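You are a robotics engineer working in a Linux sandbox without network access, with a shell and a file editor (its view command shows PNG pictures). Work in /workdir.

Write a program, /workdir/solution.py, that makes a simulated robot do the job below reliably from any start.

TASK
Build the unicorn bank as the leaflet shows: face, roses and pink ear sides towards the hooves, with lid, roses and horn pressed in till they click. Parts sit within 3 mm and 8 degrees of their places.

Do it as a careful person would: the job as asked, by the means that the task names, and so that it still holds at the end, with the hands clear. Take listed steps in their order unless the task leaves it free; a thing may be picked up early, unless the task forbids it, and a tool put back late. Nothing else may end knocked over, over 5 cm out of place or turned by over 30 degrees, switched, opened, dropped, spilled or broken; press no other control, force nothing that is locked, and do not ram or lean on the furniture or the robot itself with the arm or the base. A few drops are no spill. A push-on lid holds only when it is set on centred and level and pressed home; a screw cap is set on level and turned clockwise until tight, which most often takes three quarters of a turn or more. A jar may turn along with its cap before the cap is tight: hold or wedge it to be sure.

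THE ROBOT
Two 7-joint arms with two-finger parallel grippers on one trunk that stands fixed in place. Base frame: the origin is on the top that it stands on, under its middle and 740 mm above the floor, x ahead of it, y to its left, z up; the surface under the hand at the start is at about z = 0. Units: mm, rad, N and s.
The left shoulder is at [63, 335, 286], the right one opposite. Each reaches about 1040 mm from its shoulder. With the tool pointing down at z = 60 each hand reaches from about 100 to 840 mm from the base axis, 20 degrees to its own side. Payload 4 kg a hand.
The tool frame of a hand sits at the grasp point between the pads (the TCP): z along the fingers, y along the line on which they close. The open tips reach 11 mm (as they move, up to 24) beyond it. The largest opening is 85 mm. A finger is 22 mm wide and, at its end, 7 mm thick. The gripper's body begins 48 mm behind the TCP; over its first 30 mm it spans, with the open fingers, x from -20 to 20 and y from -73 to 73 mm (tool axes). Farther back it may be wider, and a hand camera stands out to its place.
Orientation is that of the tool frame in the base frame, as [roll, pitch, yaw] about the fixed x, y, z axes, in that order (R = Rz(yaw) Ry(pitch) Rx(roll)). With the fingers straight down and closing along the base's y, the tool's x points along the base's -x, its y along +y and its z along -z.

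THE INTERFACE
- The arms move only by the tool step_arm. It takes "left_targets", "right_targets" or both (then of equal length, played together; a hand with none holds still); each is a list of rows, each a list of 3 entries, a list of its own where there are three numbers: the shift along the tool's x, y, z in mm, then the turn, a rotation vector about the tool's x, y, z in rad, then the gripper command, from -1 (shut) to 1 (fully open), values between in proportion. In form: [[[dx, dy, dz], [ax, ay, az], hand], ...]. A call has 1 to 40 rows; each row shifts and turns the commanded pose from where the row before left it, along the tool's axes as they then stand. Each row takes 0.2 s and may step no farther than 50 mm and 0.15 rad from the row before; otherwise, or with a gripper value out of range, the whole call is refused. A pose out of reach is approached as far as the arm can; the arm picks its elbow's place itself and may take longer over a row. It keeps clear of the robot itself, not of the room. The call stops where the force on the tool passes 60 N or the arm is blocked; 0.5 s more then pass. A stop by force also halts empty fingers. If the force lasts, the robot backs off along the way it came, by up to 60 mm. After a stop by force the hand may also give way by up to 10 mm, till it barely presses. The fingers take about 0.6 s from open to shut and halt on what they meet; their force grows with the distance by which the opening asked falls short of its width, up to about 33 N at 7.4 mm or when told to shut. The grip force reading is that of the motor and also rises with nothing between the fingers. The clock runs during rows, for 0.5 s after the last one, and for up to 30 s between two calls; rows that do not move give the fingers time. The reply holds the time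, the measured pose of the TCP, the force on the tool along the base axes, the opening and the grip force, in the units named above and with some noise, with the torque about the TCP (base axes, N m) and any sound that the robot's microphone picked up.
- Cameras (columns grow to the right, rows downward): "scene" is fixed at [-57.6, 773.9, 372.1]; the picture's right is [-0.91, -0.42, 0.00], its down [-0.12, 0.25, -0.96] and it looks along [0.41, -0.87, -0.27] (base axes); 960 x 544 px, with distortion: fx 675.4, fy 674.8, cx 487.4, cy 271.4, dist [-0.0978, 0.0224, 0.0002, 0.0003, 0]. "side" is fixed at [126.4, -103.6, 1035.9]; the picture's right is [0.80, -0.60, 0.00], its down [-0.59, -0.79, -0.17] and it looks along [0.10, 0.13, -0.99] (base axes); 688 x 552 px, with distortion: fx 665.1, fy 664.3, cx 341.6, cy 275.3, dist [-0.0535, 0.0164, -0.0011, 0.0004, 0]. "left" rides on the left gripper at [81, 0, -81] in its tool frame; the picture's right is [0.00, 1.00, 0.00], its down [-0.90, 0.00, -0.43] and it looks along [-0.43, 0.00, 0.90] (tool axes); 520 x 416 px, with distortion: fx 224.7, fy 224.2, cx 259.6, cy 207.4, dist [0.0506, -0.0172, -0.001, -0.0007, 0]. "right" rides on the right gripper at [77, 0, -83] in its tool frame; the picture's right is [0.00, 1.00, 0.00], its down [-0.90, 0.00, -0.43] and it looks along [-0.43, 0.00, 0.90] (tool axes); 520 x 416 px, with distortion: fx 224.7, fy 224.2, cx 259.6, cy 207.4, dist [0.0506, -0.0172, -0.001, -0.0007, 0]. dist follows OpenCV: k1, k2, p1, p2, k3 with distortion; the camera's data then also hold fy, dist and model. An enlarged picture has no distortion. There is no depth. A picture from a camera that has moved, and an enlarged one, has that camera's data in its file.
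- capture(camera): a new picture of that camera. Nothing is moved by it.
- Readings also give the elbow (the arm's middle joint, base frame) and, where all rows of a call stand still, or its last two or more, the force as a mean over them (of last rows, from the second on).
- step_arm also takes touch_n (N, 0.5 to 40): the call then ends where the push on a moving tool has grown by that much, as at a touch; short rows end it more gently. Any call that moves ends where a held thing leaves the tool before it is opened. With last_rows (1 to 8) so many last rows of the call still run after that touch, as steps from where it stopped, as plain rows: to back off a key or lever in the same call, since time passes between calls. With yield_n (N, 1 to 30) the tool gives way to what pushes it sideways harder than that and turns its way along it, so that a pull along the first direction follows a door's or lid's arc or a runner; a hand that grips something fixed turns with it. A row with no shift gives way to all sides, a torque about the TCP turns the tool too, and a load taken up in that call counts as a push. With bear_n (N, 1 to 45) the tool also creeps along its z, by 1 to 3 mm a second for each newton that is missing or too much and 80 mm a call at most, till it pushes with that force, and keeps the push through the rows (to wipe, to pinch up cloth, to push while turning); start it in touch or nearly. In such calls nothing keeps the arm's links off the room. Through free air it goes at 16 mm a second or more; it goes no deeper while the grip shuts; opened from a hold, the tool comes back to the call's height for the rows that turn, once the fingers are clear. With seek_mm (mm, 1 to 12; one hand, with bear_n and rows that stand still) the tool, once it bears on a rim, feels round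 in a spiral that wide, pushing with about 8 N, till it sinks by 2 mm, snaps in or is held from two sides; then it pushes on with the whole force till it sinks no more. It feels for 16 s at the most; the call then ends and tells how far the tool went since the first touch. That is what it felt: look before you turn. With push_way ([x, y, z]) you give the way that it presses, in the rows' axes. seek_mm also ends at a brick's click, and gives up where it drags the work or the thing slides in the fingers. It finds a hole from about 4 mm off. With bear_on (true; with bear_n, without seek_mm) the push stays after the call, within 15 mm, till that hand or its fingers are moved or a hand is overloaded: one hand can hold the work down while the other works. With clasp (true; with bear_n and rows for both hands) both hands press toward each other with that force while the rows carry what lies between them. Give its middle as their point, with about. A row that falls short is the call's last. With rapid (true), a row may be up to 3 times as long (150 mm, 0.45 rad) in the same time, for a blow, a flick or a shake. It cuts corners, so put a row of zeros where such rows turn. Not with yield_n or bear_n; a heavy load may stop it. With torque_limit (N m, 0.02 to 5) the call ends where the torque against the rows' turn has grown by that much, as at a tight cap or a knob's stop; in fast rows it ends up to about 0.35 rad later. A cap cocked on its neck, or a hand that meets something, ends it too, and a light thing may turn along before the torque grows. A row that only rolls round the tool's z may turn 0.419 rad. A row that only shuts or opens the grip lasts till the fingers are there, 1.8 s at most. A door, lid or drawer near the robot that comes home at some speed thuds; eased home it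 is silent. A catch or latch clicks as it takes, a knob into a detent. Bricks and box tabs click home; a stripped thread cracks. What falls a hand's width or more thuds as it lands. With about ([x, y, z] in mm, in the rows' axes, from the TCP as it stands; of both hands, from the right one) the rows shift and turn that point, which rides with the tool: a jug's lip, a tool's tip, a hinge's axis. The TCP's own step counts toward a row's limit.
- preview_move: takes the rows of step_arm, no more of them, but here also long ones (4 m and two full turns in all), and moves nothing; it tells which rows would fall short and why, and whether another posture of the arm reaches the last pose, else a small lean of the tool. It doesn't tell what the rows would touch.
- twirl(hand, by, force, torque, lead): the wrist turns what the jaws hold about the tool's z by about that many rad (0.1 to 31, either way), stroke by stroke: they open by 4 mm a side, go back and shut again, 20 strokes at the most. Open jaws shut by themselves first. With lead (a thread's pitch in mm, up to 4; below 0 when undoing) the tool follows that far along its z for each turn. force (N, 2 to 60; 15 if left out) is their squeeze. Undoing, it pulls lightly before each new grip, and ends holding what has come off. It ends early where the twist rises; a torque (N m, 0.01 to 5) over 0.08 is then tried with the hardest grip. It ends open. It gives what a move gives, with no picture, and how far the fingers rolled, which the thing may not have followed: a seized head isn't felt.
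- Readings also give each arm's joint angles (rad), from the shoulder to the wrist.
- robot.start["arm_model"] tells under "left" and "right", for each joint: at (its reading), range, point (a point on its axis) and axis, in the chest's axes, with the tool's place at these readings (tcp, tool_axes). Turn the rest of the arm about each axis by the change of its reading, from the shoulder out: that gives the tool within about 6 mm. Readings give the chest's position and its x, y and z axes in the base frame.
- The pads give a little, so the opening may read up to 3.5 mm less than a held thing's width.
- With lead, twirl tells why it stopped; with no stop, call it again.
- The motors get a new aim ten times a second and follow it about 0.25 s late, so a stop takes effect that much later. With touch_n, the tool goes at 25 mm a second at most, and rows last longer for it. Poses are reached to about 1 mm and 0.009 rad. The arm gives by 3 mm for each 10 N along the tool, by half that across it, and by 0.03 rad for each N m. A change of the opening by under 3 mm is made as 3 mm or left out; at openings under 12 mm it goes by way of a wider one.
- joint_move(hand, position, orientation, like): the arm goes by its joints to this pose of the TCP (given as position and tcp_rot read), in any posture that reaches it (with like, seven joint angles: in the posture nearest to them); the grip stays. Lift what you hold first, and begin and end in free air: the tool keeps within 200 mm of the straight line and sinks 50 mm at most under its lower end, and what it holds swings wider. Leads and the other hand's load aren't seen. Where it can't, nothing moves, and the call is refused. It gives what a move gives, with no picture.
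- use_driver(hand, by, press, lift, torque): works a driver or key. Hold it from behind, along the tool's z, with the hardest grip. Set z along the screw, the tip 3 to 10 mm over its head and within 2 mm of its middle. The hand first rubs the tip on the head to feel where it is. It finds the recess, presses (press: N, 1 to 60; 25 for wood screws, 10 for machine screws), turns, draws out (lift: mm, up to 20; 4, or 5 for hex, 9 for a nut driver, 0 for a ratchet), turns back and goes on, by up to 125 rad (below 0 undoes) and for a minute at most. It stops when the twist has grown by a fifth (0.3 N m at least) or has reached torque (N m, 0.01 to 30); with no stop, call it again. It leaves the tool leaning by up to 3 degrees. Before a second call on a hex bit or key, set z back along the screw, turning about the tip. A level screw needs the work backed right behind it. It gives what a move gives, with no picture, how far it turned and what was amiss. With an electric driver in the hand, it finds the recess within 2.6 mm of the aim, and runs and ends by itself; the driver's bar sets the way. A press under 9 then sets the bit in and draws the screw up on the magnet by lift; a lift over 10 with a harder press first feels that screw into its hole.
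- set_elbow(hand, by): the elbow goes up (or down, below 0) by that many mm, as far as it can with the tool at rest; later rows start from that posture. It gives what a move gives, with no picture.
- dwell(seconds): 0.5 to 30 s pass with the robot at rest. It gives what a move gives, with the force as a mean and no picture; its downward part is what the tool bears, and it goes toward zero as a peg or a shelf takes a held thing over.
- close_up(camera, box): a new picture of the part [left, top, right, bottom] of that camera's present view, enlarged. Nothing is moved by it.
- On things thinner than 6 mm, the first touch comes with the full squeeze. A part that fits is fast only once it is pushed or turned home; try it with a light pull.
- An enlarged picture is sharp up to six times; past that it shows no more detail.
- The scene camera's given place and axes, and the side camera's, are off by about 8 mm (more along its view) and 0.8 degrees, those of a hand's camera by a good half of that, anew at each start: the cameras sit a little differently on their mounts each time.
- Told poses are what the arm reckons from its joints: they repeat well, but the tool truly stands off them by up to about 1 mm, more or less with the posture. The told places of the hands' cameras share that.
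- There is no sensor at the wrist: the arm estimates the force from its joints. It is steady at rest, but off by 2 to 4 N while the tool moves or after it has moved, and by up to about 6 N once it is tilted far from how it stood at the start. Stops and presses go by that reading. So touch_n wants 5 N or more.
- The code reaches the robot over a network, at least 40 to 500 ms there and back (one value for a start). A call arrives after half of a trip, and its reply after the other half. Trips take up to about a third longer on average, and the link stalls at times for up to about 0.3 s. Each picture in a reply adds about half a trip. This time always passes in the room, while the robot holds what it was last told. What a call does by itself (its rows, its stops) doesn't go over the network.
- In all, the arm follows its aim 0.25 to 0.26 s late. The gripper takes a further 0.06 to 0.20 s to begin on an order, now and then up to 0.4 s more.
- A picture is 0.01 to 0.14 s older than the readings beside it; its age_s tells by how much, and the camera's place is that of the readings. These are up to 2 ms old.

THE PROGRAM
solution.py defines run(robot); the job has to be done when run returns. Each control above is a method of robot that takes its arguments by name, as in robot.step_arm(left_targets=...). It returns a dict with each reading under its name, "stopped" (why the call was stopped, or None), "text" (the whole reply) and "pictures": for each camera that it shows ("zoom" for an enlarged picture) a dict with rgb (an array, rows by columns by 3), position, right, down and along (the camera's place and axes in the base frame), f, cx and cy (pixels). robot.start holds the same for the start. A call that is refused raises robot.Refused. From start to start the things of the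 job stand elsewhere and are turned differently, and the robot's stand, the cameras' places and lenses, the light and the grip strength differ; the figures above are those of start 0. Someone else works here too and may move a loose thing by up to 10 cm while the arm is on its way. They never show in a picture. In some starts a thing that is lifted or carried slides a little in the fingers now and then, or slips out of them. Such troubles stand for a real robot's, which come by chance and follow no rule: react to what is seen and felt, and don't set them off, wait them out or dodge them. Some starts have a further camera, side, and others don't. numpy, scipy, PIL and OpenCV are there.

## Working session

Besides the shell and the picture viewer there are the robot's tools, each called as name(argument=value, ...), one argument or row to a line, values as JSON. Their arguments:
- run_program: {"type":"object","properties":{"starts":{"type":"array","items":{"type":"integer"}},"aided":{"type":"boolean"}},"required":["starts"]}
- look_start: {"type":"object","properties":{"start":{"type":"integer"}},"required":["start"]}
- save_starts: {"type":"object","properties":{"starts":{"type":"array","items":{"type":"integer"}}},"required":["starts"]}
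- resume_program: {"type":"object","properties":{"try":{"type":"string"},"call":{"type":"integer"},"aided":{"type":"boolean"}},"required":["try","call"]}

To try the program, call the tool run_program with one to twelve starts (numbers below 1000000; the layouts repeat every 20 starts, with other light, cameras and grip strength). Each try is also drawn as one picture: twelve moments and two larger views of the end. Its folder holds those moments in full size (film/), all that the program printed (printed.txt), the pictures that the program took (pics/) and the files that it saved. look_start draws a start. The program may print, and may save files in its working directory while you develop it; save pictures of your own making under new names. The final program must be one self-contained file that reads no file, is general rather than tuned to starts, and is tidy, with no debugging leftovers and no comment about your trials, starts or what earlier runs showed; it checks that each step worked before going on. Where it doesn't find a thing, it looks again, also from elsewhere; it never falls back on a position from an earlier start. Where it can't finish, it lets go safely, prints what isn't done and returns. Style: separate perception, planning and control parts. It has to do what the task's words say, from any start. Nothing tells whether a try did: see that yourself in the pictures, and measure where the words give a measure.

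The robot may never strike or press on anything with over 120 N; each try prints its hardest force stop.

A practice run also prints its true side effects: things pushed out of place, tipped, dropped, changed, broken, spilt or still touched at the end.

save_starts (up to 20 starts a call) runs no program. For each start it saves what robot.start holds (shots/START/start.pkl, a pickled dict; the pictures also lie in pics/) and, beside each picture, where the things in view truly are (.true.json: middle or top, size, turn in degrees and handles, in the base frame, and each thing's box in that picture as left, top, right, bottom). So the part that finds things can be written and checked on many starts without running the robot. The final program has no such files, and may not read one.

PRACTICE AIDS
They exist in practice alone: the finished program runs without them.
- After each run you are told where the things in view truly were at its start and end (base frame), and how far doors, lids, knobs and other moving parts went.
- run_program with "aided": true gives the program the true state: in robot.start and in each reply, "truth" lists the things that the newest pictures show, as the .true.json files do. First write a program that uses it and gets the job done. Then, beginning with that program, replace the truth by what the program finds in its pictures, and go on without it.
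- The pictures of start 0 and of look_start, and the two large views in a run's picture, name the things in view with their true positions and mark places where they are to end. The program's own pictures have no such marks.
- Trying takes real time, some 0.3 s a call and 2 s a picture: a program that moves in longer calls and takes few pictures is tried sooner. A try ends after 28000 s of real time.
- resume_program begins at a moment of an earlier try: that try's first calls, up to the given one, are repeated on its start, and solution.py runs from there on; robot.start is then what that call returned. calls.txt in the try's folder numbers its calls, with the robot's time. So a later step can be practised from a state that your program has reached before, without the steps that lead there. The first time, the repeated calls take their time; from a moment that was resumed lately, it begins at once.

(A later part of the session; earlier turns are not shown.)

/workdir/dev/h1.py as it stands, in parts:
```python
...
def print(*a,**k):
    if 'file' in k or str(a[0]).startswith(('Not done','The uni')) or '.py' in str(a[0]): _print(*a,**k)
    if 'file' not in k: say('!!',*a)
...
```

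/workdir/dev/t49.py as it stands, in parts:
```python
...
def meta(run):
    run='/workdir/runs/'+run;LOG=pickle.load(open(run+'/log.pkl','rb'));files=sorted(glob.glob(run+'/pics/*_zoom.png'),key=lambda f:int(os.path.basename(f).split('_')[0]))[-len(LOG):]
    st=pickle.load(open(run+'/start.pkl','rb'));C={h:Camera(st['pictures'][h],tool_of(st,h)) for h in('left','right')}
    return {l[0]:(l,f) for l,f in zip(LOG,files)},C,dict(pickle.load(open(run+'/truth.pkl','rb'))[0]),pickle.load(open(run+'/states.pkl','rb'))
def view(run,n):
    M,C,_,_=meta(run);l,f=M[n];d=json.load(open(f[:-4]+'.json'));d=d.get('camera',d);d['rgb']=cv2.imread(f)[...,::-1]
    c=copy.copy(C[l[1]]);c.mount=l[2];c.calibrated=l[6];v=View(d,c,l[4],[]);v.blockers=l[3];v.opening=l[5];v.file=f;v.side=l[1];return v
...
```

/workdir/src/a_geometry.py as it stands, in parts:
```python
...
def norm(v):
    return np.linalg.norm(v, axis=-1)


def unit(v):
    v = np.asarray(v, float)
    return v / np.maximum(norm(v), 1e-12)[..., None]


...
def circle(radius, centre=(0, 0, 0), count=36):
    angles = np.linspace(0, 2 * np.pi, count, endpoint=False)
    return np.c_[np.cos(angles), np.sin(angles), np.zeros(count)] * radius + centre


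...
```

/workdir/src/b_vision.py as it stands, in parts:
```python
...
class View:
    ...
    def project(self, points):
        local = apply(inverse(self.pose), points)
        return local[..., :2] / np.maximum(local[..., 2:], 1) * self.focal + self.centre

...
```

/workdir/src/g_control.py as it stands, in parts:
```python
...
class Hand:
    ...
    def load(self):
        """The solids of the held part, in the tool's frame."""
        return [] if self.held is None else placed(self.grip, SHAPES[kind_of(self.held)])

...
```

```bash
cd /workdir/dev; for f in h1.py x13.py x14.py x15.py t49.py t50.py t51.py lib.py er.sh st.sh; do echo "=== $f"; cat $f; done; ls ../runs | tail -30; df -h /workdir | tail -1
```

```text
=== h1.py
import pickle,time,traceback,functools
np.set_printoptions(precision=2,suppress=True,linewidth=170)
def pp(T): return f'{T[:3,3].round(1)} yaw {np.degrees(yaw_of(T)):.1f} tilt {np.degrees(angle_between(T[:3,2],Z)):.1f}'
TRUTH=[];HELD=[];LOG=[];N=[0];B=[None];T0=time.time();OUT=open('trace.txt','w')
def say(*a): print(f'{N[0]:4d}',*a,file=OUT,flush=True)
_print=print
def print(*a,**k):
    if 'file' in k or str(a[0]).startswith(('Not done','The uni')) or '.py' in str(a[0]): _print(*a,**k)
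    if 'file' not in k: say('!!',*a)
_call=Rig.call
def call(self,control,**k):
    try: r=_call(self,control,**k)
    except Refusal as e: say('   refused',str(e)[:70]);raise
    N[0]+=1
    if r.get('truth') and r.get('pictures'): TRUTH.append((N[0],r['truth']['things'] if isinstance(r['truth'],dict) else r['truth']))
    extra=[l[:250] for l in r['text'].split('\n') if not l.startswith(('time','left_','right_','chest','stops so','left joints','right joints','truth','head pan'))]
    if control!='close_up' and extra: say('   #',control,[e.replace('the force on the tool changed by as much as was asked','TOUCH')[:(40 if 'as much as' in e else 250)] for e in extra])
    return r
Rig.call=call
_pic=Hand.picture
def pic(self,box,of=None):
    v=_pic(self,box,of);LOG.append((N[0],self.side,self.camera.mount,v.blockers,self.pose,self.opening,self.camera.calibrated));return v
Hand.picture=pic
ROUTE=[None];ROUTED=[]
_rt=routes_to
def routes_to(*a):
    ROUTE[0]=(a[0].arm.__dict__,[tuple(s) for s in a[0].solids],a[0].spheres,a[1:6],[tuple(s) for s in a[6]])
    return _rt(*a)
def state():
    b=B[0];return dict(n=N[0],poses={k:v.copy() for k,v in b.room.poses.items()},built=list(b.room.built),clicked=set(b.clicked),done=set(b.done),fallen=set(b.scout.fallen),parked=[h.side for h in b.scout.parked],hands=[(h.camera.mount,h.camera.calibrated,h.aim,h.asked,h.held,h.grip,h.hover,h.posture,None if h.span is None else tuple(h.span)) for h in b.rig.hands])
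STATES=[]
def wrapm(cls,name,after=None,before=None):
    f=getattr(cls,name)
    @functools.wraps(f)
    def g(self,*a,**k):
        if before: before(self,*a,**k)
        try: r=f(self,*a,**k)
        except OutOfReach:
            if name=='travel' and len(ROUTED)<4: ROUTED.append(1);pickle.dump(ROUTE[0],open(f'route{N[0]}.pkl','wb'))
            raise
        if after: after(r,self,*a,**k)
        return r
    setattr(cls,name,g)
def mark(label): return lambda self,*a,**k:(STATES.append((label,state())),say(label,*[getattr(x,'side',x) for x in a if isinstance(x,(str,Hand,list))],f'[{time.time()-T0:.0f}s]'))
for m in('advance','pick','lay_down','set_in','check','press'): wrapm(Builder,m,before=mark(m))
wrapm(Hand,'travel')
wrapm(Scout,'survey',before=mark('survey'))
wrapm(Scout,'read',after=lambda r,s,v:say('read',len(v),'; '.join(f'{k} {s.room.poses[k][:3,3].round().astype(int)}'+(f' {np.degrees(yaw_of(s.room.poses[k])):.0f}' if k in('cup','rack','lid') else '') for k in sorted(r))))
wrapm(Scout,'accept',before=lambda s,n,f,l:say(' fit',n,pp(f.pose),f.pose[:3,2] if is_turned(n) else '',round(f.support,2),terr(n,f.pose) if TRUTH else ''))
_cf=Scout.confirm
def cf(s,h,n):
    p=s.room.poses[n];g=inverse(p)@raised(h.aim,-HOVER);say(' grasp',g[:3,3]+g[:3,2]*23,'point',g[:3,2],'cam',g[:3,0],'tilt',round(np.degrees(angle_between(h.aim[:3,2],-Z))))
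    _cf(s,h,n);say(' confirm',difference(p,s.room.poses[n])[:3])
Scout.confirm=cf
_sq=squeezed;SH=[1]
def squeezed(p,w,s): SH[0]=s;return _sq(p,w,s)
_fh=fit_held
def fit_held(view,name,guess,op):
    HELD.append((N[0],name,guess));tool=view.tool;f=_fh(view,name,guess,op);d=difference(inverse(tool)@guess,inverse(tool)@f.pose);say(' held',name,d[:3],np.degrees(d[3:]).round(1),f'op {op} sh {SH[0]:.2f}',round(f.support,2));return f
_ss=seen_in_seat
def seen_in_seat(view,name,seat):
    p=_ss(view,name,seat);say(' seated',name,None if p is None else colour_share(view,name,seat) if is_turned(name) else (difference(seat,p)[:3],np.degrees(difference(seat,p)[3:])));return p
def ax(t): c=unit(t[:3,1]*[1,1,0]);return np.array([np.cross(c,Z),c,Z])
wrapm(Builder,'peck',after=lambda r,s,h,t,d:say(' peck',r,'depth',round(d,1),'off',(ax(t)@difference(t,h.pose)[:3]).round(1),'open',h.opening))
def tn(name): return {'rose':'peg rose','ear':'foam ear','lid':'maned','sleeve':'face sleeve','horn':'horn','cup':'bank cup'}[kind_of(name)]
def terr(name,pose):
    if not TRUTH: return None
    c=apply(pose,{'rose':(0,0,2.5),'horn':(0,0,24.25),'ear':(0,0,13.75),'lid':(0,0,5.6),'sleeve':(0,0,-42.5),'cup':(0,-8,45)}[kind_of(name)])
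    d=[np.array(t['centre'])-c for _,T in TRUTH[-2:] for t in T if tn(name) in t['name'] and 'rack' not in t['name'] and 'block' not in t['name']]
    return min(d,key=norm).round(1) if d else None
def ins(s,h,t,d):
    a,b=terr(h.held,h.pose@h.grip),terr('lid',s.room.poses['lid']) if 'lid' in s.room.built else terr('cup',s.room.poses['cup'])
    say(' insert slant',round(np.degrees(angle_between(t[:3,2],-Z))),*([] if a is None or b is None else ['true-est part',(ax(t)@a).round(1),'bank',(ax(t)@b).round(1)]))
wrapm(Builder,'insert',before=ins)
wrapm(Builder,'sound',after=lambda r,s,h,t,d:say(' sounded',round(r[2,3]-t[2,3],1)))
wrapm(Hand,'leave',before=lambda h:h.hover is not None and h.hover-h.aim[2,3]>3 and say(' leave',h.side,'open',h.opening,h.reading('finger_force'),'tips',round(h.pose[2,3]+h.pose[2,2]*fingertip(h.opening),1),h.force))
for fn in('building_grasps','shifting_grasps'):
    def mk(f,fn):
        def g(*a):
            t=time.time();r=f(*a);say(' ',fn,None if r is None else (len(r[1]),round(float(min(r[1])),1),r.span.wide),f'{time.time()-t:.1f}s');return r
        return g
    globals()[fn]=mk(globals()[fn],fn)
_init=Builder.__init__
RESUME=None
def init(self,robot):
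    if RESUME:
        run_dir,n=RESUME;s=int(run_dir.split('start')[1]);now=dict(robot.start)
        class R: start=pickle.load(open(f'/workdir/runs/{run_dir}/start.pkl','rb'))
        _init(self,R);self.rig.robot=robot;self.rig.readings.update(now);pickle.dump(R.start,open('start.pkl','wb'))
        st=[x for _,x in pickle.load(open(f'/workdir/runs/{run_dir}/states.pkl','rb')) if x['n']==n][0];N[0]=n
        self.room.poses,self.room.built,self.clicked,self.done,self.scout.fallen=st['poses'],st['built'],st['clicked'],st['done'],st['fallen']
        self.scout.parked={h for h in self.rig.hands if h.side in st['parked']}
        for h,x in zip(self.rig.hands,st['hands']): h.camera.mount,h.camera.calibrated,h.aim,h.asked,h.held,h.grip,h.hover=x[:7];h.span=Span(*x[8]) if len(x)>8 and x[8] else SPANS[kind_of(h.held)] if h.held else None
    else:
        _init(self,robot);pickle.dump({k:v for k,v in robot.start.items()},open('start.pkl','wb'))
    B[0]=self
Builder.__init__=init
_run=run
def run(robot):
    try: _run(robot)
    except Exception: print(traceback.format_exc()[-500:])
    finally:
        STATES.append(('end',state()));pickle.dump(LOG,open('log.pkl','wb'));pickle.dump((TRUTH,HELD),open('truth.pkl','wb'));pickle.dump(STATES,open('states.pkl','wb'));say('end',f'[{time.time()-T0:.0f}s]')
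=== x13.py
DROP=['left ear','right ear']
RNG=[None]
_fol=Hand.follow
def follow(self,route,goal):
    if self.held in DROP:
        DROP.remove(self.held)
        RNG[0]=RNG[0] or np.random.default_rng(int(abs(self.pose[0,3])*1000))
        a=self.posture;far=distance(self.arm.place(route[0])[0],self.pose);f=min(1,RNG[0].uniform(10,130)/max(far,1))
        self.swing_to(a+(route[0]-a)*f);say('DROP',self.held,(self.pose@self.grip)[:3,3].round())
        o=self.asked;self.set_opening(self.opening+14);self.rest(3);self.set_opening(o)
        raise Trouble('dropped')
    return _fol(self,route,goal)
Hand.follow=follow
=== x14.py
SKIP=[*ROSE_HOLES,'horn'];ATTEMPTS=7
for n in SKIP: SMALL_PARTS.remove(n)
_build=Builder.build
def build(self):
    self.done|=set(SKIP);_build(self)
Builder.build=build
=== x15.py
ATTEMPTS=8
=== t49.py
from lib import *
import time,functools
@functools.lru_cache(None)
def meta(run):
    run='/workdir/runs/'+run;LOG=pickle.load(open(run+'/log.pkl','rb'));files=sorted(glob.glob(run+'/pics/*_zoom.png'),key=lambda f:int(os.path.basename(f).split('_')[0]))[-len(LOG):]
    st=pickle.load(open(run+'/start.pkl','rb'));C={h:Camera(st['pictures'][h],tool_of(st,h)) for h in('left','right')}
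    return {l[0]:(l,f) for l,f in zip(LOG,files)},C,dict(pickle.load(open(run+'/truth.pkl','rb'))[0]),pickle.load(open(run+'/states.pkl','rb'))
def view(run,n):
    M,C,_,_=meta(run);l,f=M[n];d=json.load(open(f[:-4]+'.json'));d=d.get('camera',d);d['rgb']=cv2.imread(f)[...,::-1]
    c=copy.copy(C[l[1]]);c.mount=l[2];c.calibrated=l[6];v=View(d,c,l[4],[]);v.blockers=l[3];v.opening=l[5];v.file=f;v.side=l[1];return v
def state(run,n):
    st=[x for _,x in meta(run)[3] if x['n']<n];return st[-1] if st else None
def dataset(runs):
    out=[]
    for run in runs:
        M,C,T,S=meta(run)
        for n in M:
            st=state(run,n)
            if st is None or 'lid' not in st['built'] or any(h[4] for h in st['hands']): continue
            v=view(run,n);ears=[t for t in T.get(n,[]) if 'foam ear' in t['name'] and t['centre'][2]<33]
            near=[t for t in ears if v.holds(v.project(np.array(t['centre'],float)),0)]
            ears=[t for t in ears if v.holds(v.project(np.array(t['centre'],float)),22*v.scale(np.array(t['centre']))) and v.sees(np.array([t['centre']],float))[0]]
            out.append((run,n,v.focal,ears,near,v.scale(v.at_height(v.size/2,10))))
    return out
def masked(v,st,margin=2):
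    room=Room();room.poses=st['poses'];room.built=st['built']
    keep=[k for k in EAR_SLOTS if k in room.poses and not(k in room.built or abs(room.poses[k][2,3]-21)<2.5 and is_upright(room.poses[k]))]
    return v.past(map(boxes_of,room.things(['board','rack',*keep])),margin)
RUNS=[f'{r}_start{s}' for r in('034','035') for s in(41,42,43,44)]
if __name__=='__main__':
    D=dataset(RUNS);P={};pickle.dump(D,open('ears.pkl','wb'))
    for run,n,f,ears,near,sc in D:
        for t in ears:
            P.setdefault((run,tuple(np.round(np.array(t['centre'])/6).astype(int))),[]).append((n,f,t['centre'],t['tilt']))
    for k,l in P.items(): print(k[0],l[0][2],l[0][3],'survey',sum(x[1]<500 for x in l),'zoom',sum(x[1]>=500 for x in l))
    print(len(D),sorted(set(round(d[2],-2) for d in D)))
=== t50.py
from t49 import *
D=pickle.load(open('ears.pkl','rb'));rng=np.random.default_rng(0)
P={}
for d in D:
    if d[2]>=500 and len(d[3])==1: P.setdefault((d[0],tuple(np.round(np.array(d[3][0]['centre'])/6))),[]).append(d)
t0=time.time();c=0
for k,l in P.items():
    out=[]
    for run,n,f,ears,near,sc in l[:4]:
        v=masked(view(run,n),state(run,n));F=find_fallen_ear(v);t=ears[0];cc=np.array(t['centre'],float);c+=1
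        e=norm(v.project(apply(F.pose,13.75*Z))-v.project(cc))/v.scale(cc)
        out.append(f'{n}:{F.support:.2f} e{e:.0f} t{np.degrees(angle_between(F.pose[:3,2],Z)):.0f}')
    print(k[0],t['centre'],t['tilt'],' | '.join(out),flush=True)
print((time.time()-t0)/c)
N=[d for d in D if d[2]>=500 and not d[4] and d[0]<'036'];out=[]
for i in rng.permutation(len(N))[:70]:
    run,n=N[i][:2];F=find_fallen_ear(masked(view(run,n),state(run,n)))
    if F.support>.3: out.append((run[-8:],n,round(F.support,2)))
print(len(N),out)
=== t51.py
from t49 import *
D=pickle.load(open('ears.pkl','rb'))
def mk(mode):
    def outline(view,pose):
        facing=unit(apply(inverse(pose),view.eye))[1];parts=[]
        if mode!='sil': parts=[contour(view,pose,mirrored(EAR_FACE,np.sign(facing)*EAR_THICKNESS/2),'any')]
        if mode!='face':
            s=[silhouette(view,pose,solid,'any') for solid in (EAR_SOLID,TAB_SOLID)]
            s=[only(part,~covered(view,pose,part.points,other,.7)) for part,other in zip(s,(TAB_SOLID,EAR_SOLID))]
            if mode=='both': s=[only(p,p.points[:,1]*facing<0) for p in s]
            parts+=s
        if facing<-.15: parts.append(contour(view,pose,mirrored(EAR_PINK,-EAR_THICKNESS/2),'pink'))
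        return parts
    return outline
def pairs():
    P={}
    Z_=[d for d in D if d[2]>=500 and len(d[3])==1]
    for a,b in zip(Z_,Z_[1:]):
        if a[0]==b[0] and b[1]-a[1]<5 and a[3][0]['centre']==b[3][0]['centre']:
            va,vb=view(*a[:2]),view(*b[:2]);c=np.array(a[3][0]['centre'],float)
            if angle_between(va.eye-c,vb.eye-c)>.6 and max(norm(va.eye-c),norm(vb.eye-c))<215:
                l=P.setdefault((a[0],tuple(np.round(c/6))),[])
                if len(l)<2: l.append(1);yield a,va,vb,a[3][0]
if __name__=='__main__':
  for a,va,vb,t in pairs():
    f=find_fallen_ear(va);out=[]
    for m in('sil','face','both'):
        M=mk(m);way=unit(va.eye-f.pose[:3,3]);mid=frame(place=14*Z)
        G=[shifted(f.pose@mid@frame(turn(X*k*DEG))@inverse(mid),way*d) for d in(0,-3,3,-7,7) for k in (0,-12,12)]
        g=best_fit(fit_outline(M,x,[va,vb],(3,2,1,.6,.6)) for x in G)
        out.append(f"{m} {g.support:.2f} dz{apply(g.pose,13.75*Z)[2]-t['centre'][2]:+.1f} dt{np.degrees(angle_between(g.pose[:3,2],Z))-t['tilt']:+.0f}")
    print(a[0][:3]+a[0][-2:],a[1],t['centre'][2],t['tilt'],' | '.join(out),flush=True)
=== lib.py
import glob,sys,pickle,json,os
_ns=globals()
for _f in sorted(glob.glob('/workdir/src/[a-y]_*.py')): exec(compile(open(_f).read(),_f,'exec'),_ns)
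sys.path.insert(0,'/workdir/dev')
from mont import mont
def tool_of(r,h): return frame(Rotation.from_euler('xyz',r[h+'_tcp_rot']).as_matrix(),r[h+'_position'])
def cams(s):
    d=pickle.load(open(f'/workdir/shots/{s}/start.pkl','rb'))
    return {h:Camera(d['pictures'][h],tool_of(d,h)) for h in('left','right')}
def truth(s):
    T={}
    for f in glob.glob(f'/workdir/shots/{s%20}/pics/*.true.json'):
        for t in json.load(open(f))['things']: T[(t['name'],tuple(t['centre']))]=t
    return list(T.values())
def true(s,name): return [t for t in truth(s) if name in t['name'] and 'board' not in t['name'].replace(name,'')]
def draw(view,items,k=1):
    im=np.clip(view.rgb[...,::-1],0,255).astype(np.uint8).copy()
    if k!=1: im=cv2.resize(im,None,fx=k,fy=k,interpolation=cv2.INTER_CUBIC)
    for model,pose in items:
        for o in model(view,pose):
            P=apply(pose,o.points);u=(view.project(P)+.5)*k-.5
            for (a,b),s in zip(u,view.sees(P)):
                if 0<=a<im.shape[1]-1 and 0<=b<im.shape[0]-1: im[int(round(b)),int(round(a))]=(0,255,0) if s else (0,0,255)
    return im
def pp(T): return f'{T[:3,3].round(2)} yaw {np.degrees(yaw_of(T)):.1f} tilt {np.degrees(angle_between(T[:3,2],Z)):.1f}'
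np.set_printoptions(precision=3,suppress=True,linewidth=170)
SURVEYS={int(f.split('start')[1].split('/')[0]):f for f in sorted(glob.glob('/workdir/runs/0[01][09]_start*/survey.pkl'))}
def told_tool(p,c): return frame(np.column_stack([p[k] for k in('right','down','along')]),p['position'])@inverse(c.mount)
def survey(s):
    C=cams(s);L=pickle.load(open(SURVEYS[s],'rb'))
    return [(l[0],l[1],View(l[2],C[l[1]],told_tool(l[2],C[l[1]]),[(t,finger_boxes(o)) for t,o in l[3]]),l[4] if len(l)>4 else None) for l in L]
def tpose(t): return level_frame(t['centre'],t['yaw']*DEG)
def run_views(run):
    """views of a run by call number"""
    s=int(run.split('start')[1].split('/')[0]);LOG=pickle.load(open(run+'/log.pkl','rb'));files=sorted(glob.glob(run+'/pics/*_zoom.png'),key=lambda f:int(os.path.basename(f).split('_')[0]))[-len(LOG):];out={}
    def pic(f):
        d=json.load(open(f[:-4]+'.json'));d=d.get('camera',d);d['rgb']=cv2.imread(f)[...,::-1];return d
    import copy
    st=pickle.load(open(run+'/start.pkl' if os.path.exists(run+'/start.pkl') else f'/workdir/shots/{s}/start.pkl','rb'))
    C={h:Camera(st['pictures'][h],tool_of(st,h)) for h in('left','right')}
    for l,f in zip(LOG,files):
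        c=copy.copy(C[l[1]]);p=pic(f)
        if len(l)==6:   # old logs: correction to the told camera pose
            u,_,vt=np.linalg.svd(np.column_stack([p[k] for k in("right","down","along")]));c.mount=inverse(l[4])@frame(u@vt,p['position'])@l[2];c.calibrated=not np.allclose(l[2],np.eye(4))
        else: c.mount=l[2];c.calibrated=l[6]
        v=View(p,c,l[4],[]);v.blockers=l[3];v.opening=l[5];v.file=f;v.side=l[1];out[l[0]]=v
    return out
=== er.sh
#!/bin/bash
# er.sh run from to : trace without the routine lines
awk -v a=${2:-0} -v b=${3:-9999} '$1+0>=a && $1+0<=b' runs/$1/trace.txt | grep -v "read \|  # \|leave\|fit lid\|fit cup\|advance\|not where\|confirm\|has not been\|fit horn\|set_in\|insert\| pick \| check \|grasps (" | sed -e 's/  */ /g' -e 's/\[ /[/g' -e 's/ \]/]/g' -e 's/ \[[0-9]*s\]//; s/; the commanded pose.*//; s/array(//g; s/ cam \[[^]]*\]//; s/\(left\|right\) ear/\1/g; s/_grasps//; s/ [0-9.]*s$//; s/depth [0-9.]* //; s/the right arm stopped on its way: stopped (right hand): //' | awk '{if($2=="peck"&&$3=="False"){printf "x%s,%s,%s ",$5,$6,$7; p=1} else {if(p)print ""; p=0; print}}' | cut -c1-${4:-120}
=== st.sh
#!/bin/bash
# st.sh run from to [width]: key lines, repeated ones dropped
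awk -v a=${2:-0} -v b=${3:-9999} '$1+0>=a && $1+0<=b' runs/$1/trace.txt | grep "insert\|peck\|!!\|held\|stopped\|lay_down\|grasps\|heard\|grasp \|refused" | grep -v "TOUCH\|as much\|force on the tool\|the fo'\|heard: snap'" | sed -e 's/  */ /g' -e 's/\[ /[/g' -e 's/ \]/]/g' -e 's/depth [0-9.]* //; s/peck False off/x/; s/; the commanded pose.*//; s/ cam \[[^]]*\]//' | awk '{if($2=="x"){printf "%s%s%s ",$3,","$4,","$5; p=1} else {if(p)print ""; p=0; print}}' | cut -c1-${4:-130}
030_start32
030_start9
032_start21
032_start24
032_start26
032_start30
032_start31
032_start33
032_start37
032_start39
033_start21
033_start24
033_start26
033_start39
034_start41
034_start42
034_start43
034_start44
035_start41
035_start42
035_start43
035_start44
036_start41
036_start42
036_start43
036_start44
036_start46
036_start50
036_start51
036_start53
/dev/vda        252G  4.0G   78G   5% /
```

```bash
cd /workdir/dev; sed -i "s/^RUNS=.*/RUNS=[f'{r}_start{s}' for r in('034','035') for s in(41,42,43,44)]+[f'036_start{s}' for s in(41,42,43,44,46,50,51,53)]/" t49.py; time python3 t49.py | tail -70; python3 - <<'E'
import pickle
D=pickle.load(open('/workdir/dev/ears.pkl','rb'))
print([d[3][0] for d in D if d[3] and d[0]=='036_start41'][-1])
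E
```

```text
034_start44 [458.0, -388.0, 2.0] 90 survey 4 zoom 13
034_start44 [461.0, -391.0, 2.0] 90 survey 0 zoom 12
035_start41 [376.0, -150.0, 26.0] 16 survey 60 zoom 14
035_start41 [403.0, -230.0, 11.0] 90 survey 15 zoom 11
035_start41 [415.0, -456.0, 2.0] 90 survey 0 zoom 1
035_start41 [437.0, -355.0, 8.0] 78 survey 2 zoom 4
035_start42 [315.0, 16.0, 26.0] 0 survey 52 zoom 12
035_start42 [341.0, -107.0, 16.0] 102 survey 6 zoom 5
035_start42 [449.0, -245.0, 2.0] 90 survey 0 zoom 1
035_start43 [405.0, 74.0, 2.0] 90 survey 4 zoom 4
035_start43 [169.0, 140.0, 2.0] 90 survey 0 zoom 1
035_start43 [342.0, 19.0, 16.0] 102 survey 12 zoom 19
035_start43 [353.0, 15.0, 18.0] 106 survey 0 zoom 6
035_start43 [345.0, -245.0, 2.0] 90 survey 0 zoom 4
035_start43 [381.0, -245.0, 2.0] 90 survey 0 zoom 1
035_start43 [380.0, -247.0, 2.0] 90 survey 0 zoom 6
035_start44 [312.0, -89.0, 2.0] 90 survey 9 zoom 26
035_start44 [337.0, -181.0, 31.0] 59 survey 3 zoom 3
036_start41 [402.0, -99.0, 2.0] 90 survey 3 zoom 4
036_start41 [170.0, 36.0, 2.0] 90 survey 0 zoom 4
036_start41 [374.0, -122.0, 12.0] 99 survey 55 zoom 46
036_start42 [314.0, 17.0, 26.0] 0 survey 8 zoom 8
036_start42 [320.0, -87.0, 31.0] 63 survey 33 zoom 34
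036_start42 [322.0, -86.0, 31.0] 63 survey 23 zoom 16
036_start43 [374.0, 101.0, 26.0] 0 survey 37 zoom 19
036_start44 [317.0, -80.0, 2.0] 90 survey 3 zoom 4
036_start44 [167.0, 137.0, 2.0] 90 survey 8 zoom 14
036_start44 [309.0, -188.0, 11.0] 90 survey 3 zoom 4
036_start44 [369.0, -242.0, 11.0] 90 survey 3 zoom 4
036_start44 [451.0, -386.0, 2.0] 90 survey 0 zoom 1
036_start44 [442.0, -236.0, 2.0] 90 survey 4 zoom 4
036_start46 [312.0, -107.0, 11.0] 90 survey 3 zoom 4
036_start46 [415.0, -351.0, 2.0] 90 survey 0 zoom 1
036_start46 [415.0, -353.0, 2.0] 90 survey 2 zoom 4
036_start46 [418.0, -330.0, 2.0] 90 survey 3 zoom 4
036_start46 [380.0, -351.0, 2.0] 90 survey 0 zoom 3
036_start46 [312.0, -66.0, 7.0] 92 survey 3 zoom 4
036_start46 [381.0, -349.0, 2.0] 90 survey 0 zoom 1
036_start50 [285.0, 34.0, 11.0] 90 survey 4 zoom 4
036_start50 [271.0, 7.0, 11.0] 90 survey 0 zoom 2
036_start50 [311.0, -246.0, 2.0] 90 survey 0 zoom 1
036_start50 [328.0, 54.0, 7.0] 94 survey 4 zoom 5
036_start50 [346.0, 78.0, 2.0] 90 survey 0 zoom 4
036_start50 [450.0, -175.0, 2.0] 90 survey 0 zoom 4
036_start51 [338.0, -94.0, 16.0] 102 survey 3 zoom 4
036_start51 [205.0, 35.0, 2.0] 90 survey 0 zoom 1
036_start51 [208.0, 38.0, 2.0] 90 survey 0 zoom 3
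036_start51 [169.0, 0.0, 2.0] 90 survey 2 zoom 5
036_start51 [154.0, 5.0, 2.0] 90 survey 0 zoom 3
036_start51 [149.0, 9.0, 2.0] 90 survey 3 zoom 4
036_start51 [128.0, 21.0, 2.0] 90 survey 0 zoom 3
036_start51 [116.0, 35.0, 2.0] 90 survey 6 zoom 7
036_start51 [96.0, 52.0, 2.0] 90 survey 0 zoom 2
036_start51 [171.0, 73.0, 2.0] 90 survey 0 zoom 1
036_start51 [163.0, 90.0, 2.0] 90 survey 0 zoom 3
036_start51 [152.0, 125.0, 2.0] 90 survey 0 zoom 2
036_start51 [141.0, 140.0, 2.0] 90 survey 0 zoom 3
036_start51 [140.0, 140.0, 2.0] 90 survey 0 zoom 3
036_start51 [116.0, 157.0, 2.0] 90 survey 0 zoom 3
036_start51 [105.0, 169.0, 2.0] 90 survey 0 zoom 3
036_start51 [163.0, 6.0, 2.0] 90 survey 0 zoom 3
036_start51 [147.0, 23.0, 2.0] 90 survey 0 zoom 3
036_start51 [121.0, 30.0, 2.0] 90 survey 0 zoom 3
036_start53 [339.0, -7.0, 11.0] 90 survey 3 zoom 4
036_start53 [360.0, -11.0, 11.0] 90 survey 0 zoom 3
036_start53 [274.0, -284.0, 2.0] 90 survey 0 zoom 1
036_start53 [339.0, -43.0, 16.0] 102 survey 3 zoom 4
036_start53 [171.0, 69.0, 2.0] 90 survey 0 zoom 12
036_start53 [172.0, 73.0, 2.0] 90 survey 0 zoom 1
3011 [400.0, 500.0, 600.0, 700.0, 800.0, 900.0, 1000.0, 1100.0, 1200.0, 1300.0, 1400.0]
{'name': 'foam ear', 'centre': [374.0, -122.0, 12.0], 'size': [25.0, 4.0, 51.0], 'yaw': 88.0, 'tilt': 99, 'foot_top_z': [-5.0, 28.0]}
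real	1m31.804s
user	1m24.116s
sys	0m6.142s
```

```bash
cd /workdir; bash dev/er.sh 036_start41 0 9999 130 | sed -n '/DROP right/,$p' | head -40; echo; bash dev/er.sh 036_start42 0 9999 130 | sed -n '/DROP/,$p' | head -60
```

```text
 528 DROP right [375. -156. 114.]
 531 !! right: dropped
 533 survey ['right']
 566 fit right [374.2 -120.5 8.1] yaw 88.7 tilt 7.1 0.92 [1.3 -0.7 -9.8]
 569 fit right [358.3 -136. 5.5] yaw -81.3 tilt 101.4 0.35 [15.1 0.5 9.2]
 569 survey ['right']
 602 fit right [373.8 -121. 8.8] yaw 88.6 tilt 6.2 0.93 [1.7 -1.2 -10.5]
 605 fit right [358.9 -135.7 5.6] yaw -78.8 tilt 102.9 0.37 [14.9 0.3 9.4]
 605 survey ['right']
 638 fit right [373.8 -122.2 9.8] yaw 88.4 tilt 7.1 0.94 [1.7 -0.6 -11.5]
 641 fit right [358.9 -135.8 5.8] yaw -82.3 tilt 100.9 0.35 [14.3 0.3 8.8]
 641 survey ['right']
 676 fit right [374.1 -120.2 6.2] yaw 88.6 tilt 7.1 0.92 [1.4 -1. -7.9]
 679 fit right [359.4 -135.7 6.6] yaw -77.7 tilt 103.8 0.36 [14.5 0.4 8.7]
 679 survey ['right']
 743 !! right: not found on the table: right
 751 grasp [-0.37 -2.7 21.27] point [0.09 0.64 -0.77] tilt 41
 761 held horn [-0.08 0.04 -0.19] [-0.2 0.1 0.2] op 16.7 sh 0.99 0.77
 763 !! horn: the held thing left the tool
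 764 survey ['horn']
 783 building None
 785 grasp [-0.18 0.09 8.82] point [-0.78 0.37 0.5] tilt 21
 795 lay_down right
 809 grasp [-0.1 0.14 19.12] point [-0.57 0.74 -0.34] tilt 32
 820 held horn [-1.82 -0.81 3.87] [0.2 -3.6 -0.6] op 19.6 sh 0.94 0.72
 826 held horn [1.85 -0.03 -4.25] [0.1 3.5 -0.1] op 19.6 sh 0.96 0.58
 831 held horn [-1.7 -0.02 3.91] [-0.1 -3.1 0.] op 19.6 sh 0.93 0.59
 836 held horn [-0.02 0.01 -0.01] [0. -0.1 -0.] op 19.6 sh 0.94 0.58
x[1.4,0.2,10.1] x[-0.5,-0.2,10.5] 
 846 peck True off [2.8 0.1 1.2] open 20.0
 854 seated horn 0.7916666666666666
 854 press right horn
 866 seated pink 1.0
 866 seated blue 1.0
 866 seated yellow 1.0
 866 seated left ([0.02, -0.42, 0.95]), [0.13, -0.02, 0.04]))
 866 seated horn 0.8958333333333334
 870 fit right [433. -262.7 16.2] yaw -176.7 tilt 95.9 0.11 [-56.9 127.2 -2.7]
 870 survey ['right']
 934 !! right: not found on the table: right

 383 DROP left [314. 17. 171.]
 386 !! left: dropped
 388 survey ['left']
 396 fit left [316.3 18.9 11.5] yaw 77.4 tilt 3.6 0.84 [-1.8 -1.2 0.8]
 410 fit left [274.6 38.9 15.7] yaw 87.2 tilt 92.0 0.2 [30.3 -11.7 10.8]
 410 survey ['left']
 426 fit left [313.2 17.9 15.1] yaw 81.3 tilt 0.8 0.89 [0.9 -1. -2.8]
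 433 fit left [315.5 16.9 14.2] yaw 79.0 tilt 2.2 0.5 [-2. 0.1 -1.9]
 435 fit left [314. 17. 11.8] yaw 81.0 tilt 0.5 0.43 [0. 0.1 0.4]
 437 grasp [0. 0. 15.97] point [0. -0. -1.] tilt 0
 454 sounded 9.6
 458 peck True off [-0.7 -0.5 0.] open 3.2
 465 seated left ([0. , -0.28, 0.24]), [-0.57, -0.06, -0.05]))
 469 fit right [313.7 -104.5 22.5] yaw -90.8 tilt 0.9 0.84 [1.5 -0.6 -1.2]
 471 fit right [314.9 -104.9 20.8] yaw -90.8 tilt 0.4 0.82 [0.1 -0. 0.4]
 473 grasp [0.78 0. 16.07] point [0.26 -0. -0.97] tilt 15
 482 DROP right [321. -64. 92.]
 485 !! right: dropped
 487 survey ['right']
 514 fit right [320.3 -87.1 8.2] yaw -91.0 tilt 5.4 0.88 [-0.5 1.4 9.1]
 516 fit right [374.9 -67.8 11.6] yaw 39.1 tilt 92.7 0.32 [-55.6 -32.9 20.]
 516 survey ['right']
 543 fit right [319.7 -95.5 9.] yaw -90.6 tilt 9.3 0.94 [0.1 10.7 8.5]
 545 fit right [378.4 -44.3 7.9] yaw 131.0 tilt 83.6 0.25 [-56.7 -29.1 21.6]
 545 survey ['right']
 574 fit right [319.8 -95. 10.2] yaw -90.4 tilt 7.7 0.9 [0. 9.9 7.2]
 576 fit right [374.9 -70.4 11.] yaw 34.3 tilt 96.8 0.26 [-56.7 -30.2 21.6]
 576 survey ['right']
 602 fit right [319.9 -91.6 8.] yaw -90.7 tilt 7.2 0.86 [-0. 6.3 9.3]
 604 fit right [378.2 -39.6 8.2] yaw 131.4 tilt 84.0 0.26 [-56.6 -33.8 21.3]
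 604 survey ['right']
 646 fit right [320.4 -102.8 14.6] yaw 89.4 tilt 98.6 1.0 [-0.5 2.2 18.5]
 651 fit right [285.7 -96. 12.] yaw -56.7 tilt 102.1 0.3 [35.6 -4.4 21.9]
 651 survey ['right']
 705 !! right: not found on the table: right
 716 grasp [1.59 -2.74 19.12] point [0.47 -0.81 -0.34] tilt 19
 725 held horn [0.63 -0.71 0.23] [1. -0.7 -2.7] op 20.4 sh 1.00 0.77
 732 held horn [-0.03 -0.12 -0.03] [0.2 0.7 -0.4] op 20.4 sh 0.94 0.63
 736 peck True off [1.8 0.6 0.3] open 20.8
 744 seated horn 0.8958333333333334
 744 press left horn
 754 seated pink 1.0
 754 seated blue 1.0
 754 seated yellow 1.0
 754 seated left ([0. , -0.26, 0.44]), [-0.3 , -0.11, -0.06]))
 754 seated horn 0.875
 754 survey ['right']
 769 fit right [379.8 -47.2 7.7] yaw 128.7 tilt 82.5 0.26 [-56. -25.3 21.5]
 769 survey ['right']
 822 !! right: not found on the table: right
 822 survey ['right']
 836 fit right [380.3 -47.7 7.8] yaw 129.3 tilt 82.7 0.26 [-56.4 -24.8 21.5]
 836 survey ['right']
 893 !! right: not found on the table: right
 893 survey ['right']
 907 fit right [405.3 -69.6 17.2] yaw 133.0 tilt 87.4 0.36 [-82.7 -2.7 13.2]
 911 seated pink 1.0
 911 seated blue 1.0
 911 seated yellow 1.0
 911 seated left ([0. , -0.37, 0.28]), [-0.48, -0.07, -0.09]))
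```

```bash
cd /workdir/dev; cat > t55.py <<'E'
from t49 import *
ims=[]
for run,ns in (('036_start41',(566,569)),('036_start42',(396,410,514,516,646,651)),('036_start43',())):
    for n in ns:
        v=view(run,n);im=cv2.imread(v.file);t=[t for t in meta(run)[2].get(n,[]) if 'foam ear' in t['name'] and t['centre'][2]<40]
        c=min(t,key=lambda t:norm(v.project(np.array(t['centre'],float))-v.size/2));u=v.project(np.array(c['centre'],float))
        cv2.putText(im,f"{n} {c['tilt']} rise {np.degrees(np.arcsin(unit(v.eye-c['centre'])[2])):.0f}",(5,20),0,.6,(0,0,255),2);cv2.circle(im,tuple(u.round().astype(int)),3,(0,255,0),1);ims.append(im)
cv2.imwrite('v.png',np.vstack([np.hstack(ims[i:i+4]) for i in (0,4)]))
E
python3 t55.py
```

```text
(no output)
```

View /workdir/dev/v.png

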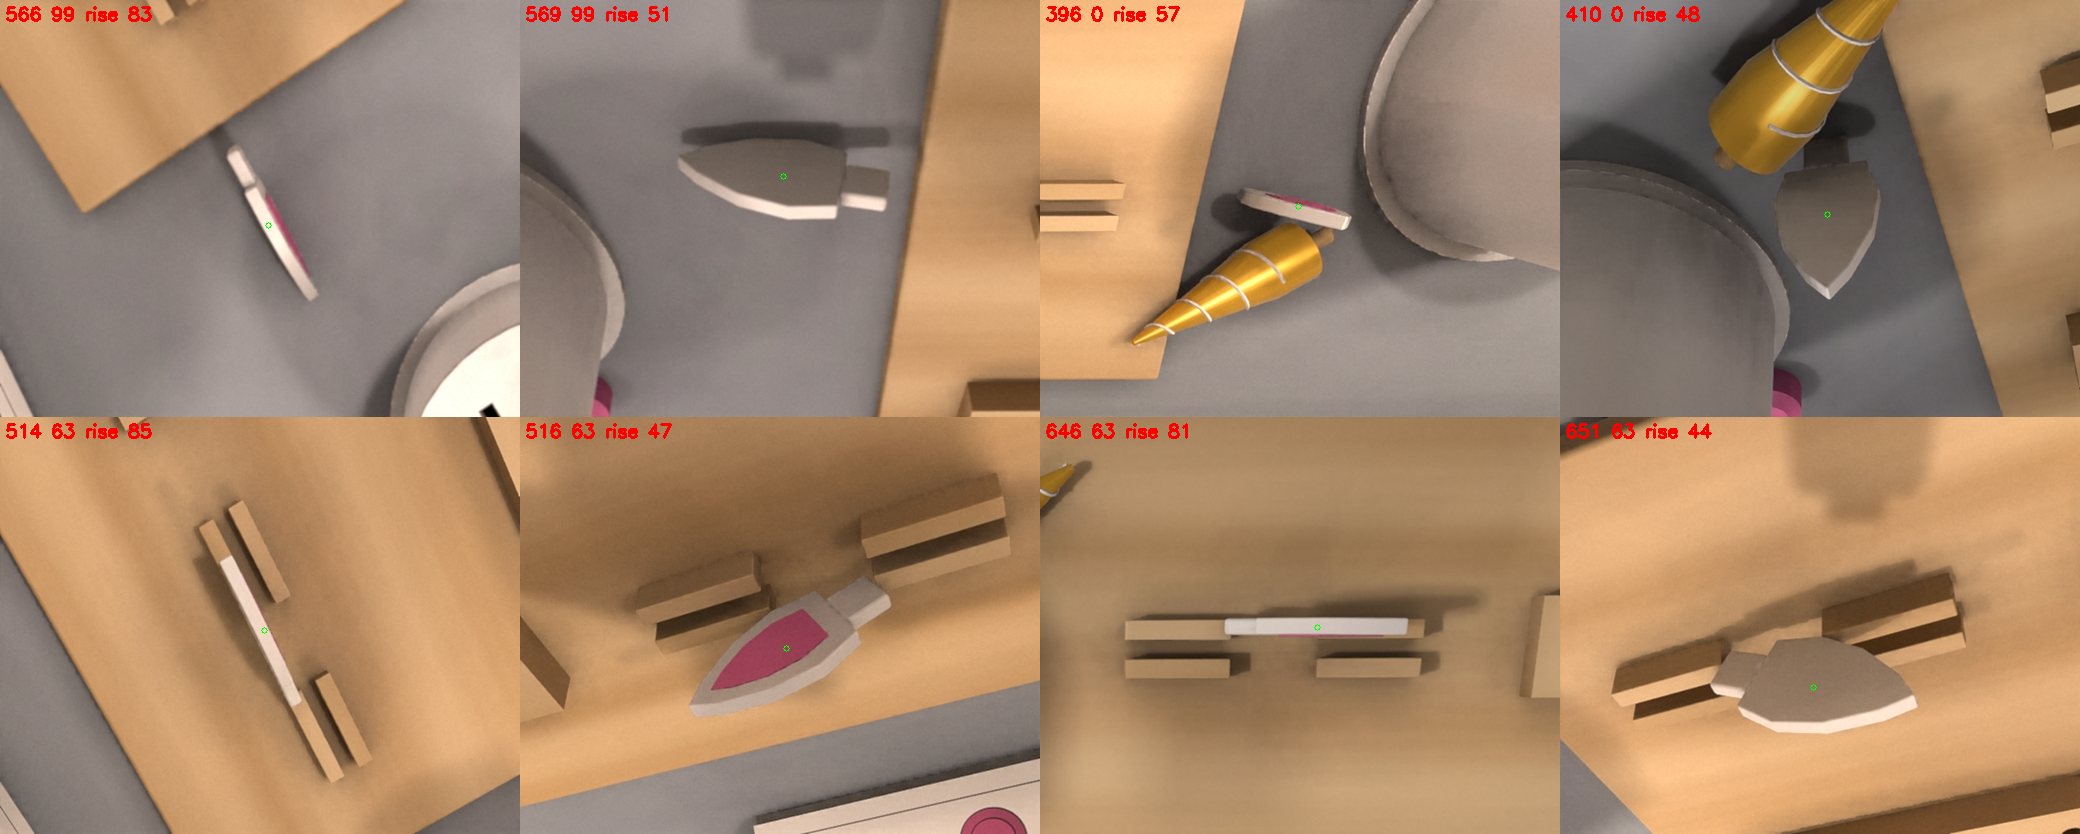

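```bash
cd /workdir; grep -n "no clear\|leaflet\|refused\|stopped" runs/036_start51/trace.txt | grep -v "read " | cut -c1-170 | head -20; ls runs/036_start51/*.pkl; cat dev/route2.py; bash dev/er.sh 036_start51 380 9999 130 | head -90
```

```text
43:  94    # step_arm ['heard: snap', 'stopped in row 19 (left hand): TOUCH; th']
83: 189    # step_arm ['heard: snap', 'stopped in row 19 (right hand): TOUCH; t']
98: 214    # step_arm ['stopped in row 9 (right hand): TOUCH; th']
106: 230    # step_arm ['heard: snap', 'stopped in row 19 (right hand): TOUCH; t']
152: 325    refused joint_move was refused: it found no way there; nothing moved
163: 350    refused joint_move was refused: it found no way there; nothing moved
173: 373    # step_arm ['heard: snap', 'stopped in row 18 (right hand): TOUCH; t']
209: 449    # step_arm ['stopped in row 11 (right hand): TOUCH; t']
220: 470    # step_arm ['stopped in row 11 (left hand): TOUCH; th']
230: 496    # step_arm ['stopped in row 1 (left hand): the held thing left the tool; the commanded pose is now the measured one']
240: 512    # step_arm ['stopped in row 11 (left hand): TOUCH; th']
242: 518    # step_arm ['stopped in row 4 (left hand): the held thing left the tool; the commanded pose is now the measured one']
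255: 552    # step_arm ['stopped in row 11 (left hand): TOUCH; th']
271: 586 !! left ear: not found on the table: leaflet
273: 586 !! right ear: no clear way for the left hand
286: 604 !! right ear: no clear way for the left hand
292: 608 !! right ear: not found on the table: leaflet
299: 617 !! right ear: not found on the table: leaflet
301: 617 !! right ear: no clear way for the left hand
303: 617 !! horn: no clear way for the left hand
runs/036_start51/log.pkl
runs/036_start51/route582.pkl
runs/036_start51/start.pkl
runs/036_start51/states.pkl
runs/036_start51/truth.pkl
from lib import *
for f in sys.argv[1:]:
    ad,sol,sph,(start,tools,costs,opening,lift),near=pickle.load(open(f,'rb'))
    arm=Arm.__new__(Arm);arm.__dict__=ad;sol=[Solid(*s) for s in sol];near=[Solid(*s) for s in near]
    r=Router(arm,sol,opening,[]);r.spheres=sph
    P,W=posture_costs(arm,tools,sol,lift);H=hand_costs(tools,opening,near+column_of(arm),lift);W1=W.min(1)
    print(f,len(tools),'arm ok',np.isfinite(W1).sum(),'hand ok',np.isfinite(H).sum(),'both',np.isfinite(W1+H).sum(),'start clear',r.clearance(start[None]),arm.place(start)[0][:3,3])
    G=np.min([gaps(carried(raised(tools,h),sp),near+column_of(arm)).min(1) for sp in(HAND_BODY,finger_points(opening)) for h in(0,5,12,24)],axis=0)
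    for i in np.argsort(-G+1000*~np.isfinite(W1))[:2]:
        print(' tool',tools[i,:3,3].round(),tools[i,:3,2].round(2),'gap',G[i].round(1),W1[i].round(1),[(s.pose[:3,3].round().tolist(),k) for s in near for k,sp in enumerate((HAND_BODY,finger_points(opening))) if gaps(carried(tools[i:i+1],sp),[s]).min()<G[i]+.5])
        if np.isfinite(W1[i]+H[i]):
            goal=arm.exact(P[i,W[i].argmin()],raised(tools[i],lift));print('  ',start,goal,r.clearance(np.linspace(start,goal,12)).round(),len(r.detours(start,goal)))
 381 grasp [-0. 0. 9.97] point [0. 0. -1.] tilt 0
 390 DROP left [368. -93. 83.]
 393 !! left: dropped
 395 survey ['left']
 404 fit left [353. -91.4 16.] yaw -123.2 tilt 103.1 0.94 [-1.6 -2.8 3.2]
 416 fit left [352.5 -93.1 14.5] yaw -99.6 tilt 82.8 0.93 [-0.9 -0.1 -0.3]
 418 fit left [352.2 -94.2 17.5] yaw -88.6 tilt 102.1 0.65 [-0.7 0.1 1.4]
 418 building None
 421 grasp [0. 0.13 13.] point [0. -1. -0.] tilt 12
 429 lay_down right
 439 fit left [217.4 28.4 3.6] yaw -120.9 tilt 80.4 0.93 [-0.7 -0.2 -3.9]
 441 fit left [218. 27.9 -0.9] yaw -123.2 tilt 86.9 0.52 [-1.1 0.3 2.1]
 441 building None
 443 grasp [-0. 2.97 13.41] point [-0. -0.97 -0.26] tilt 12
 454 !! left: the fingers shut to 15.6 mm
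 462 fit left [220.5 31.2 5.5] yaw -115.2 tilt 89.4 0.91 [-0.2 0.7 -3.6]
 464 fit left [220. 31.8 2.2] yaw -114.7 tilt 90.0 0.72 [0.3 0.2 -0.2]
 464 building None
 466 grasp [-0. 0.13 13.] point [-0. -1. -0.] tilt 1
 474 lay_down left
 483 fit left [158.2 6.7 3.] yaw 58.1 tilt 79.9 0.93 [-0.9 0. -3.4]
 486 fit left [158.1 6.8 2.5] yaw 58.7 tilt 89.6 0.79 [-0.9 0.1 -0.6]
 490 grasp [0. 8.51 17.03] point [-0. -0.64 -0.77] tilt 50
 501 !! left: the fingers shut to 7.5 mm
 505 fit left [142.2 10.4 3.4] yaw 65.8 tilt 83.4 0.94 [-0.7 0. -3.]
 507 fit left [141.8 10.6 1.2] yaw 67.6 tilt 89.2 0.77 [-0.4 -0.1 0.6]
 508 grasp [0. 8.51 17.03] point [0. -0.64 -0.77] tilt 49
 519 !! left: the left has left the fingers
 519 survey ['left']
 528 fit left [139.5 16.4 2.9] yaw 64.3 tilt 88.3 0.94 [-2.8 -1.2 -1.3]
 538 fit left [137.1 14.7 3.3] yaw 62.6 tilt 80.5 0.94 [-0.3 0.1 -3.6]
 541 fit left [137. 14.7 1.9] yaw 63.5 tilt 89.7 0.78 [-0.4 0.3 -0.]
 548 grasp [0. 8.51 17.03] point [0. -0.64 -0.77] tilt 50
 561 !! left: the fingers shut to 0.0 mm
 565 fit left [116.4 26.8 3.7] yaw 62.7 tilt 83.9 0.9 [-0.4 0.7 -3.2]
 567 fit left [115.9 27.1 2.3] yaw 62.1 tilt 89.5 0.73 [0. 0.4 -0.5]
 568 grasp [-0. 8.51 17.03] point [-0. -0.64 -0.77] tilt 49
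 582 !! left: the left has left the fingers
 582 survey ['left']
 586 fit left [109.5 44. 5.4] yaw 41.5 tilt 87.1 0.95 [-2.8 1. -4.]
 586 !! left: not found on the table: leaflet
 586 !! right: no clear way for the left hand
 588 fit right [364. -155.5 23.] yaw -89.6 tilt 0.9 0.86 [1.3 -0.5 -1.8]
 590 fit right [365.4 -155.7 21.] yaw -91.5 tilt 0.4 0.7 [-0.5 -0.4 0.2]
 592 grasp [0. -0. 9.97] point [0. -0. -1.] tilt 0
 601 DROP right [370. -102. 111.]
 604 !! right: dropped
 604 !! right: no clear way for the left hand
 604 survey ['right']
 608 fit right [112. 43.6 8.8] yaw 50.4 tilt 82.3 0.63 [-5.5 1.2 -8.7]
 608 !! right: not found on the table: leaflet
 610 fit right [104.8 45.8 13.8] yaw 27.1 tilt 98.5 0.5 [2. -0.8 -9.7]
 610 survey ['right']
 617 fit right [370.3 -102.4 27.6] yaw 82.5 tilt 0.4 0.89 [-1.2 0.4 2.6]
 617 !! right: not found on the table: leaflet
 617 !! right: no clear way for the left hand
 617 !! horn: no clear way for the left hand
 624 grasp [-0.19 -0.05 17.18] point [-0.84 -0.22 -0.5] tilt 42
 635 held horn [0.16 0.47 0.14] [0. 1. -0.1] op 18.9 sh 0.98 0.78
 641 held horn [0.05 0.02 0.06] [-0.1 -0. 0.2] op 18.9 sh 0.94 0.65
 645 peck True off [0.6 -0.2 0.5] open 19.2
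 652 seated horn 0.8541666666666666
 652 press left horn
 662 seated pink 1.0
 662 seated blue 1.0
 662 seated yellow 1.0
 662 seated horn 0.8333333333333334
 664 fit left [107.8 45. 2.7] yaw 41.2 tilt 81.0 0.92 [-1. -0. -2.9]
 667 fit left [107.8 45. 2.] yaw 41.3 tilt 89.8 0.77 [-1. 0.2 -0.1]
 670 grasp [-0. 8.51 17.03] point [0. -0.64 -0.77] tilt 50
 683 !! left: the fingers shut to 0.0 mm
 687 fit left [86.5 60.9 5.] yaw 46.0 tilt 90.1 0.75 [-0.5 0.5 -2.9]
 690 fit left [86.3 61. 1.7] yaw 46.5 tilt 89.6 0.81 [-0.4 0.3 0.2]
 690 building None
 692 grasp [-0. 9.59 18.61] point [0. -0.5 -0.87] tilt 60
 702 lay_down left
 711 fit left [164.3 84.3 2.9] yaw 30.5 tilt 81.0 0.93 [0.1 0.6 -3.]
 713 fit left [164.1 84.6 2.1] yaw 30.6 tilt 89.3 0.82 [0.2 0.4 -0.3]
 715 grasp [-0. 8.51 17.03] point [-0. -0.64 -0.77] tilt 49
 728 !! left: the fingers shut to 0.0 mm
 732 fit left [156.8 101.7 4.2] yaw 34.0 tilt 88.4 0.85 [-0.8 0.2 -2.6]
 734 fit left [156.6 101.9 2.2] yaw 31.5 tilt 89.2 0.79 [-0.5 -0. -0.4]
 736 grasp [-0. 8.51 17.03] point [-0. -0.64 -0.77] tilt 49
 746 !! left: the fingers shut to 12.0 mm
 750 fit left [147.1 136. 3.9] yaw 26.6 tilt 84.1 0.58 [-1.2 1.3 -3.3]
 753 fit left [146.5 136.7 1.6] yaw 26.2 tilt 89.4 0.8 [-0.8 0.5 0.2]
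 755 grasp [0. 8.51 17.03] point [-0. -0.64 -0.77] tilt 49
 765 !! left: the fingers shut to 12.7 mm
 769 fit left [134.6 150.9 3.6] yaw 31.7 tilt 83.5 0.93 [-0.9 0.7 -3.1]
 771 fit left [133.9 151.7 1.1] yaw 33.7 tilt 88.7 0.62 [-0.2 0. 0.6]
```

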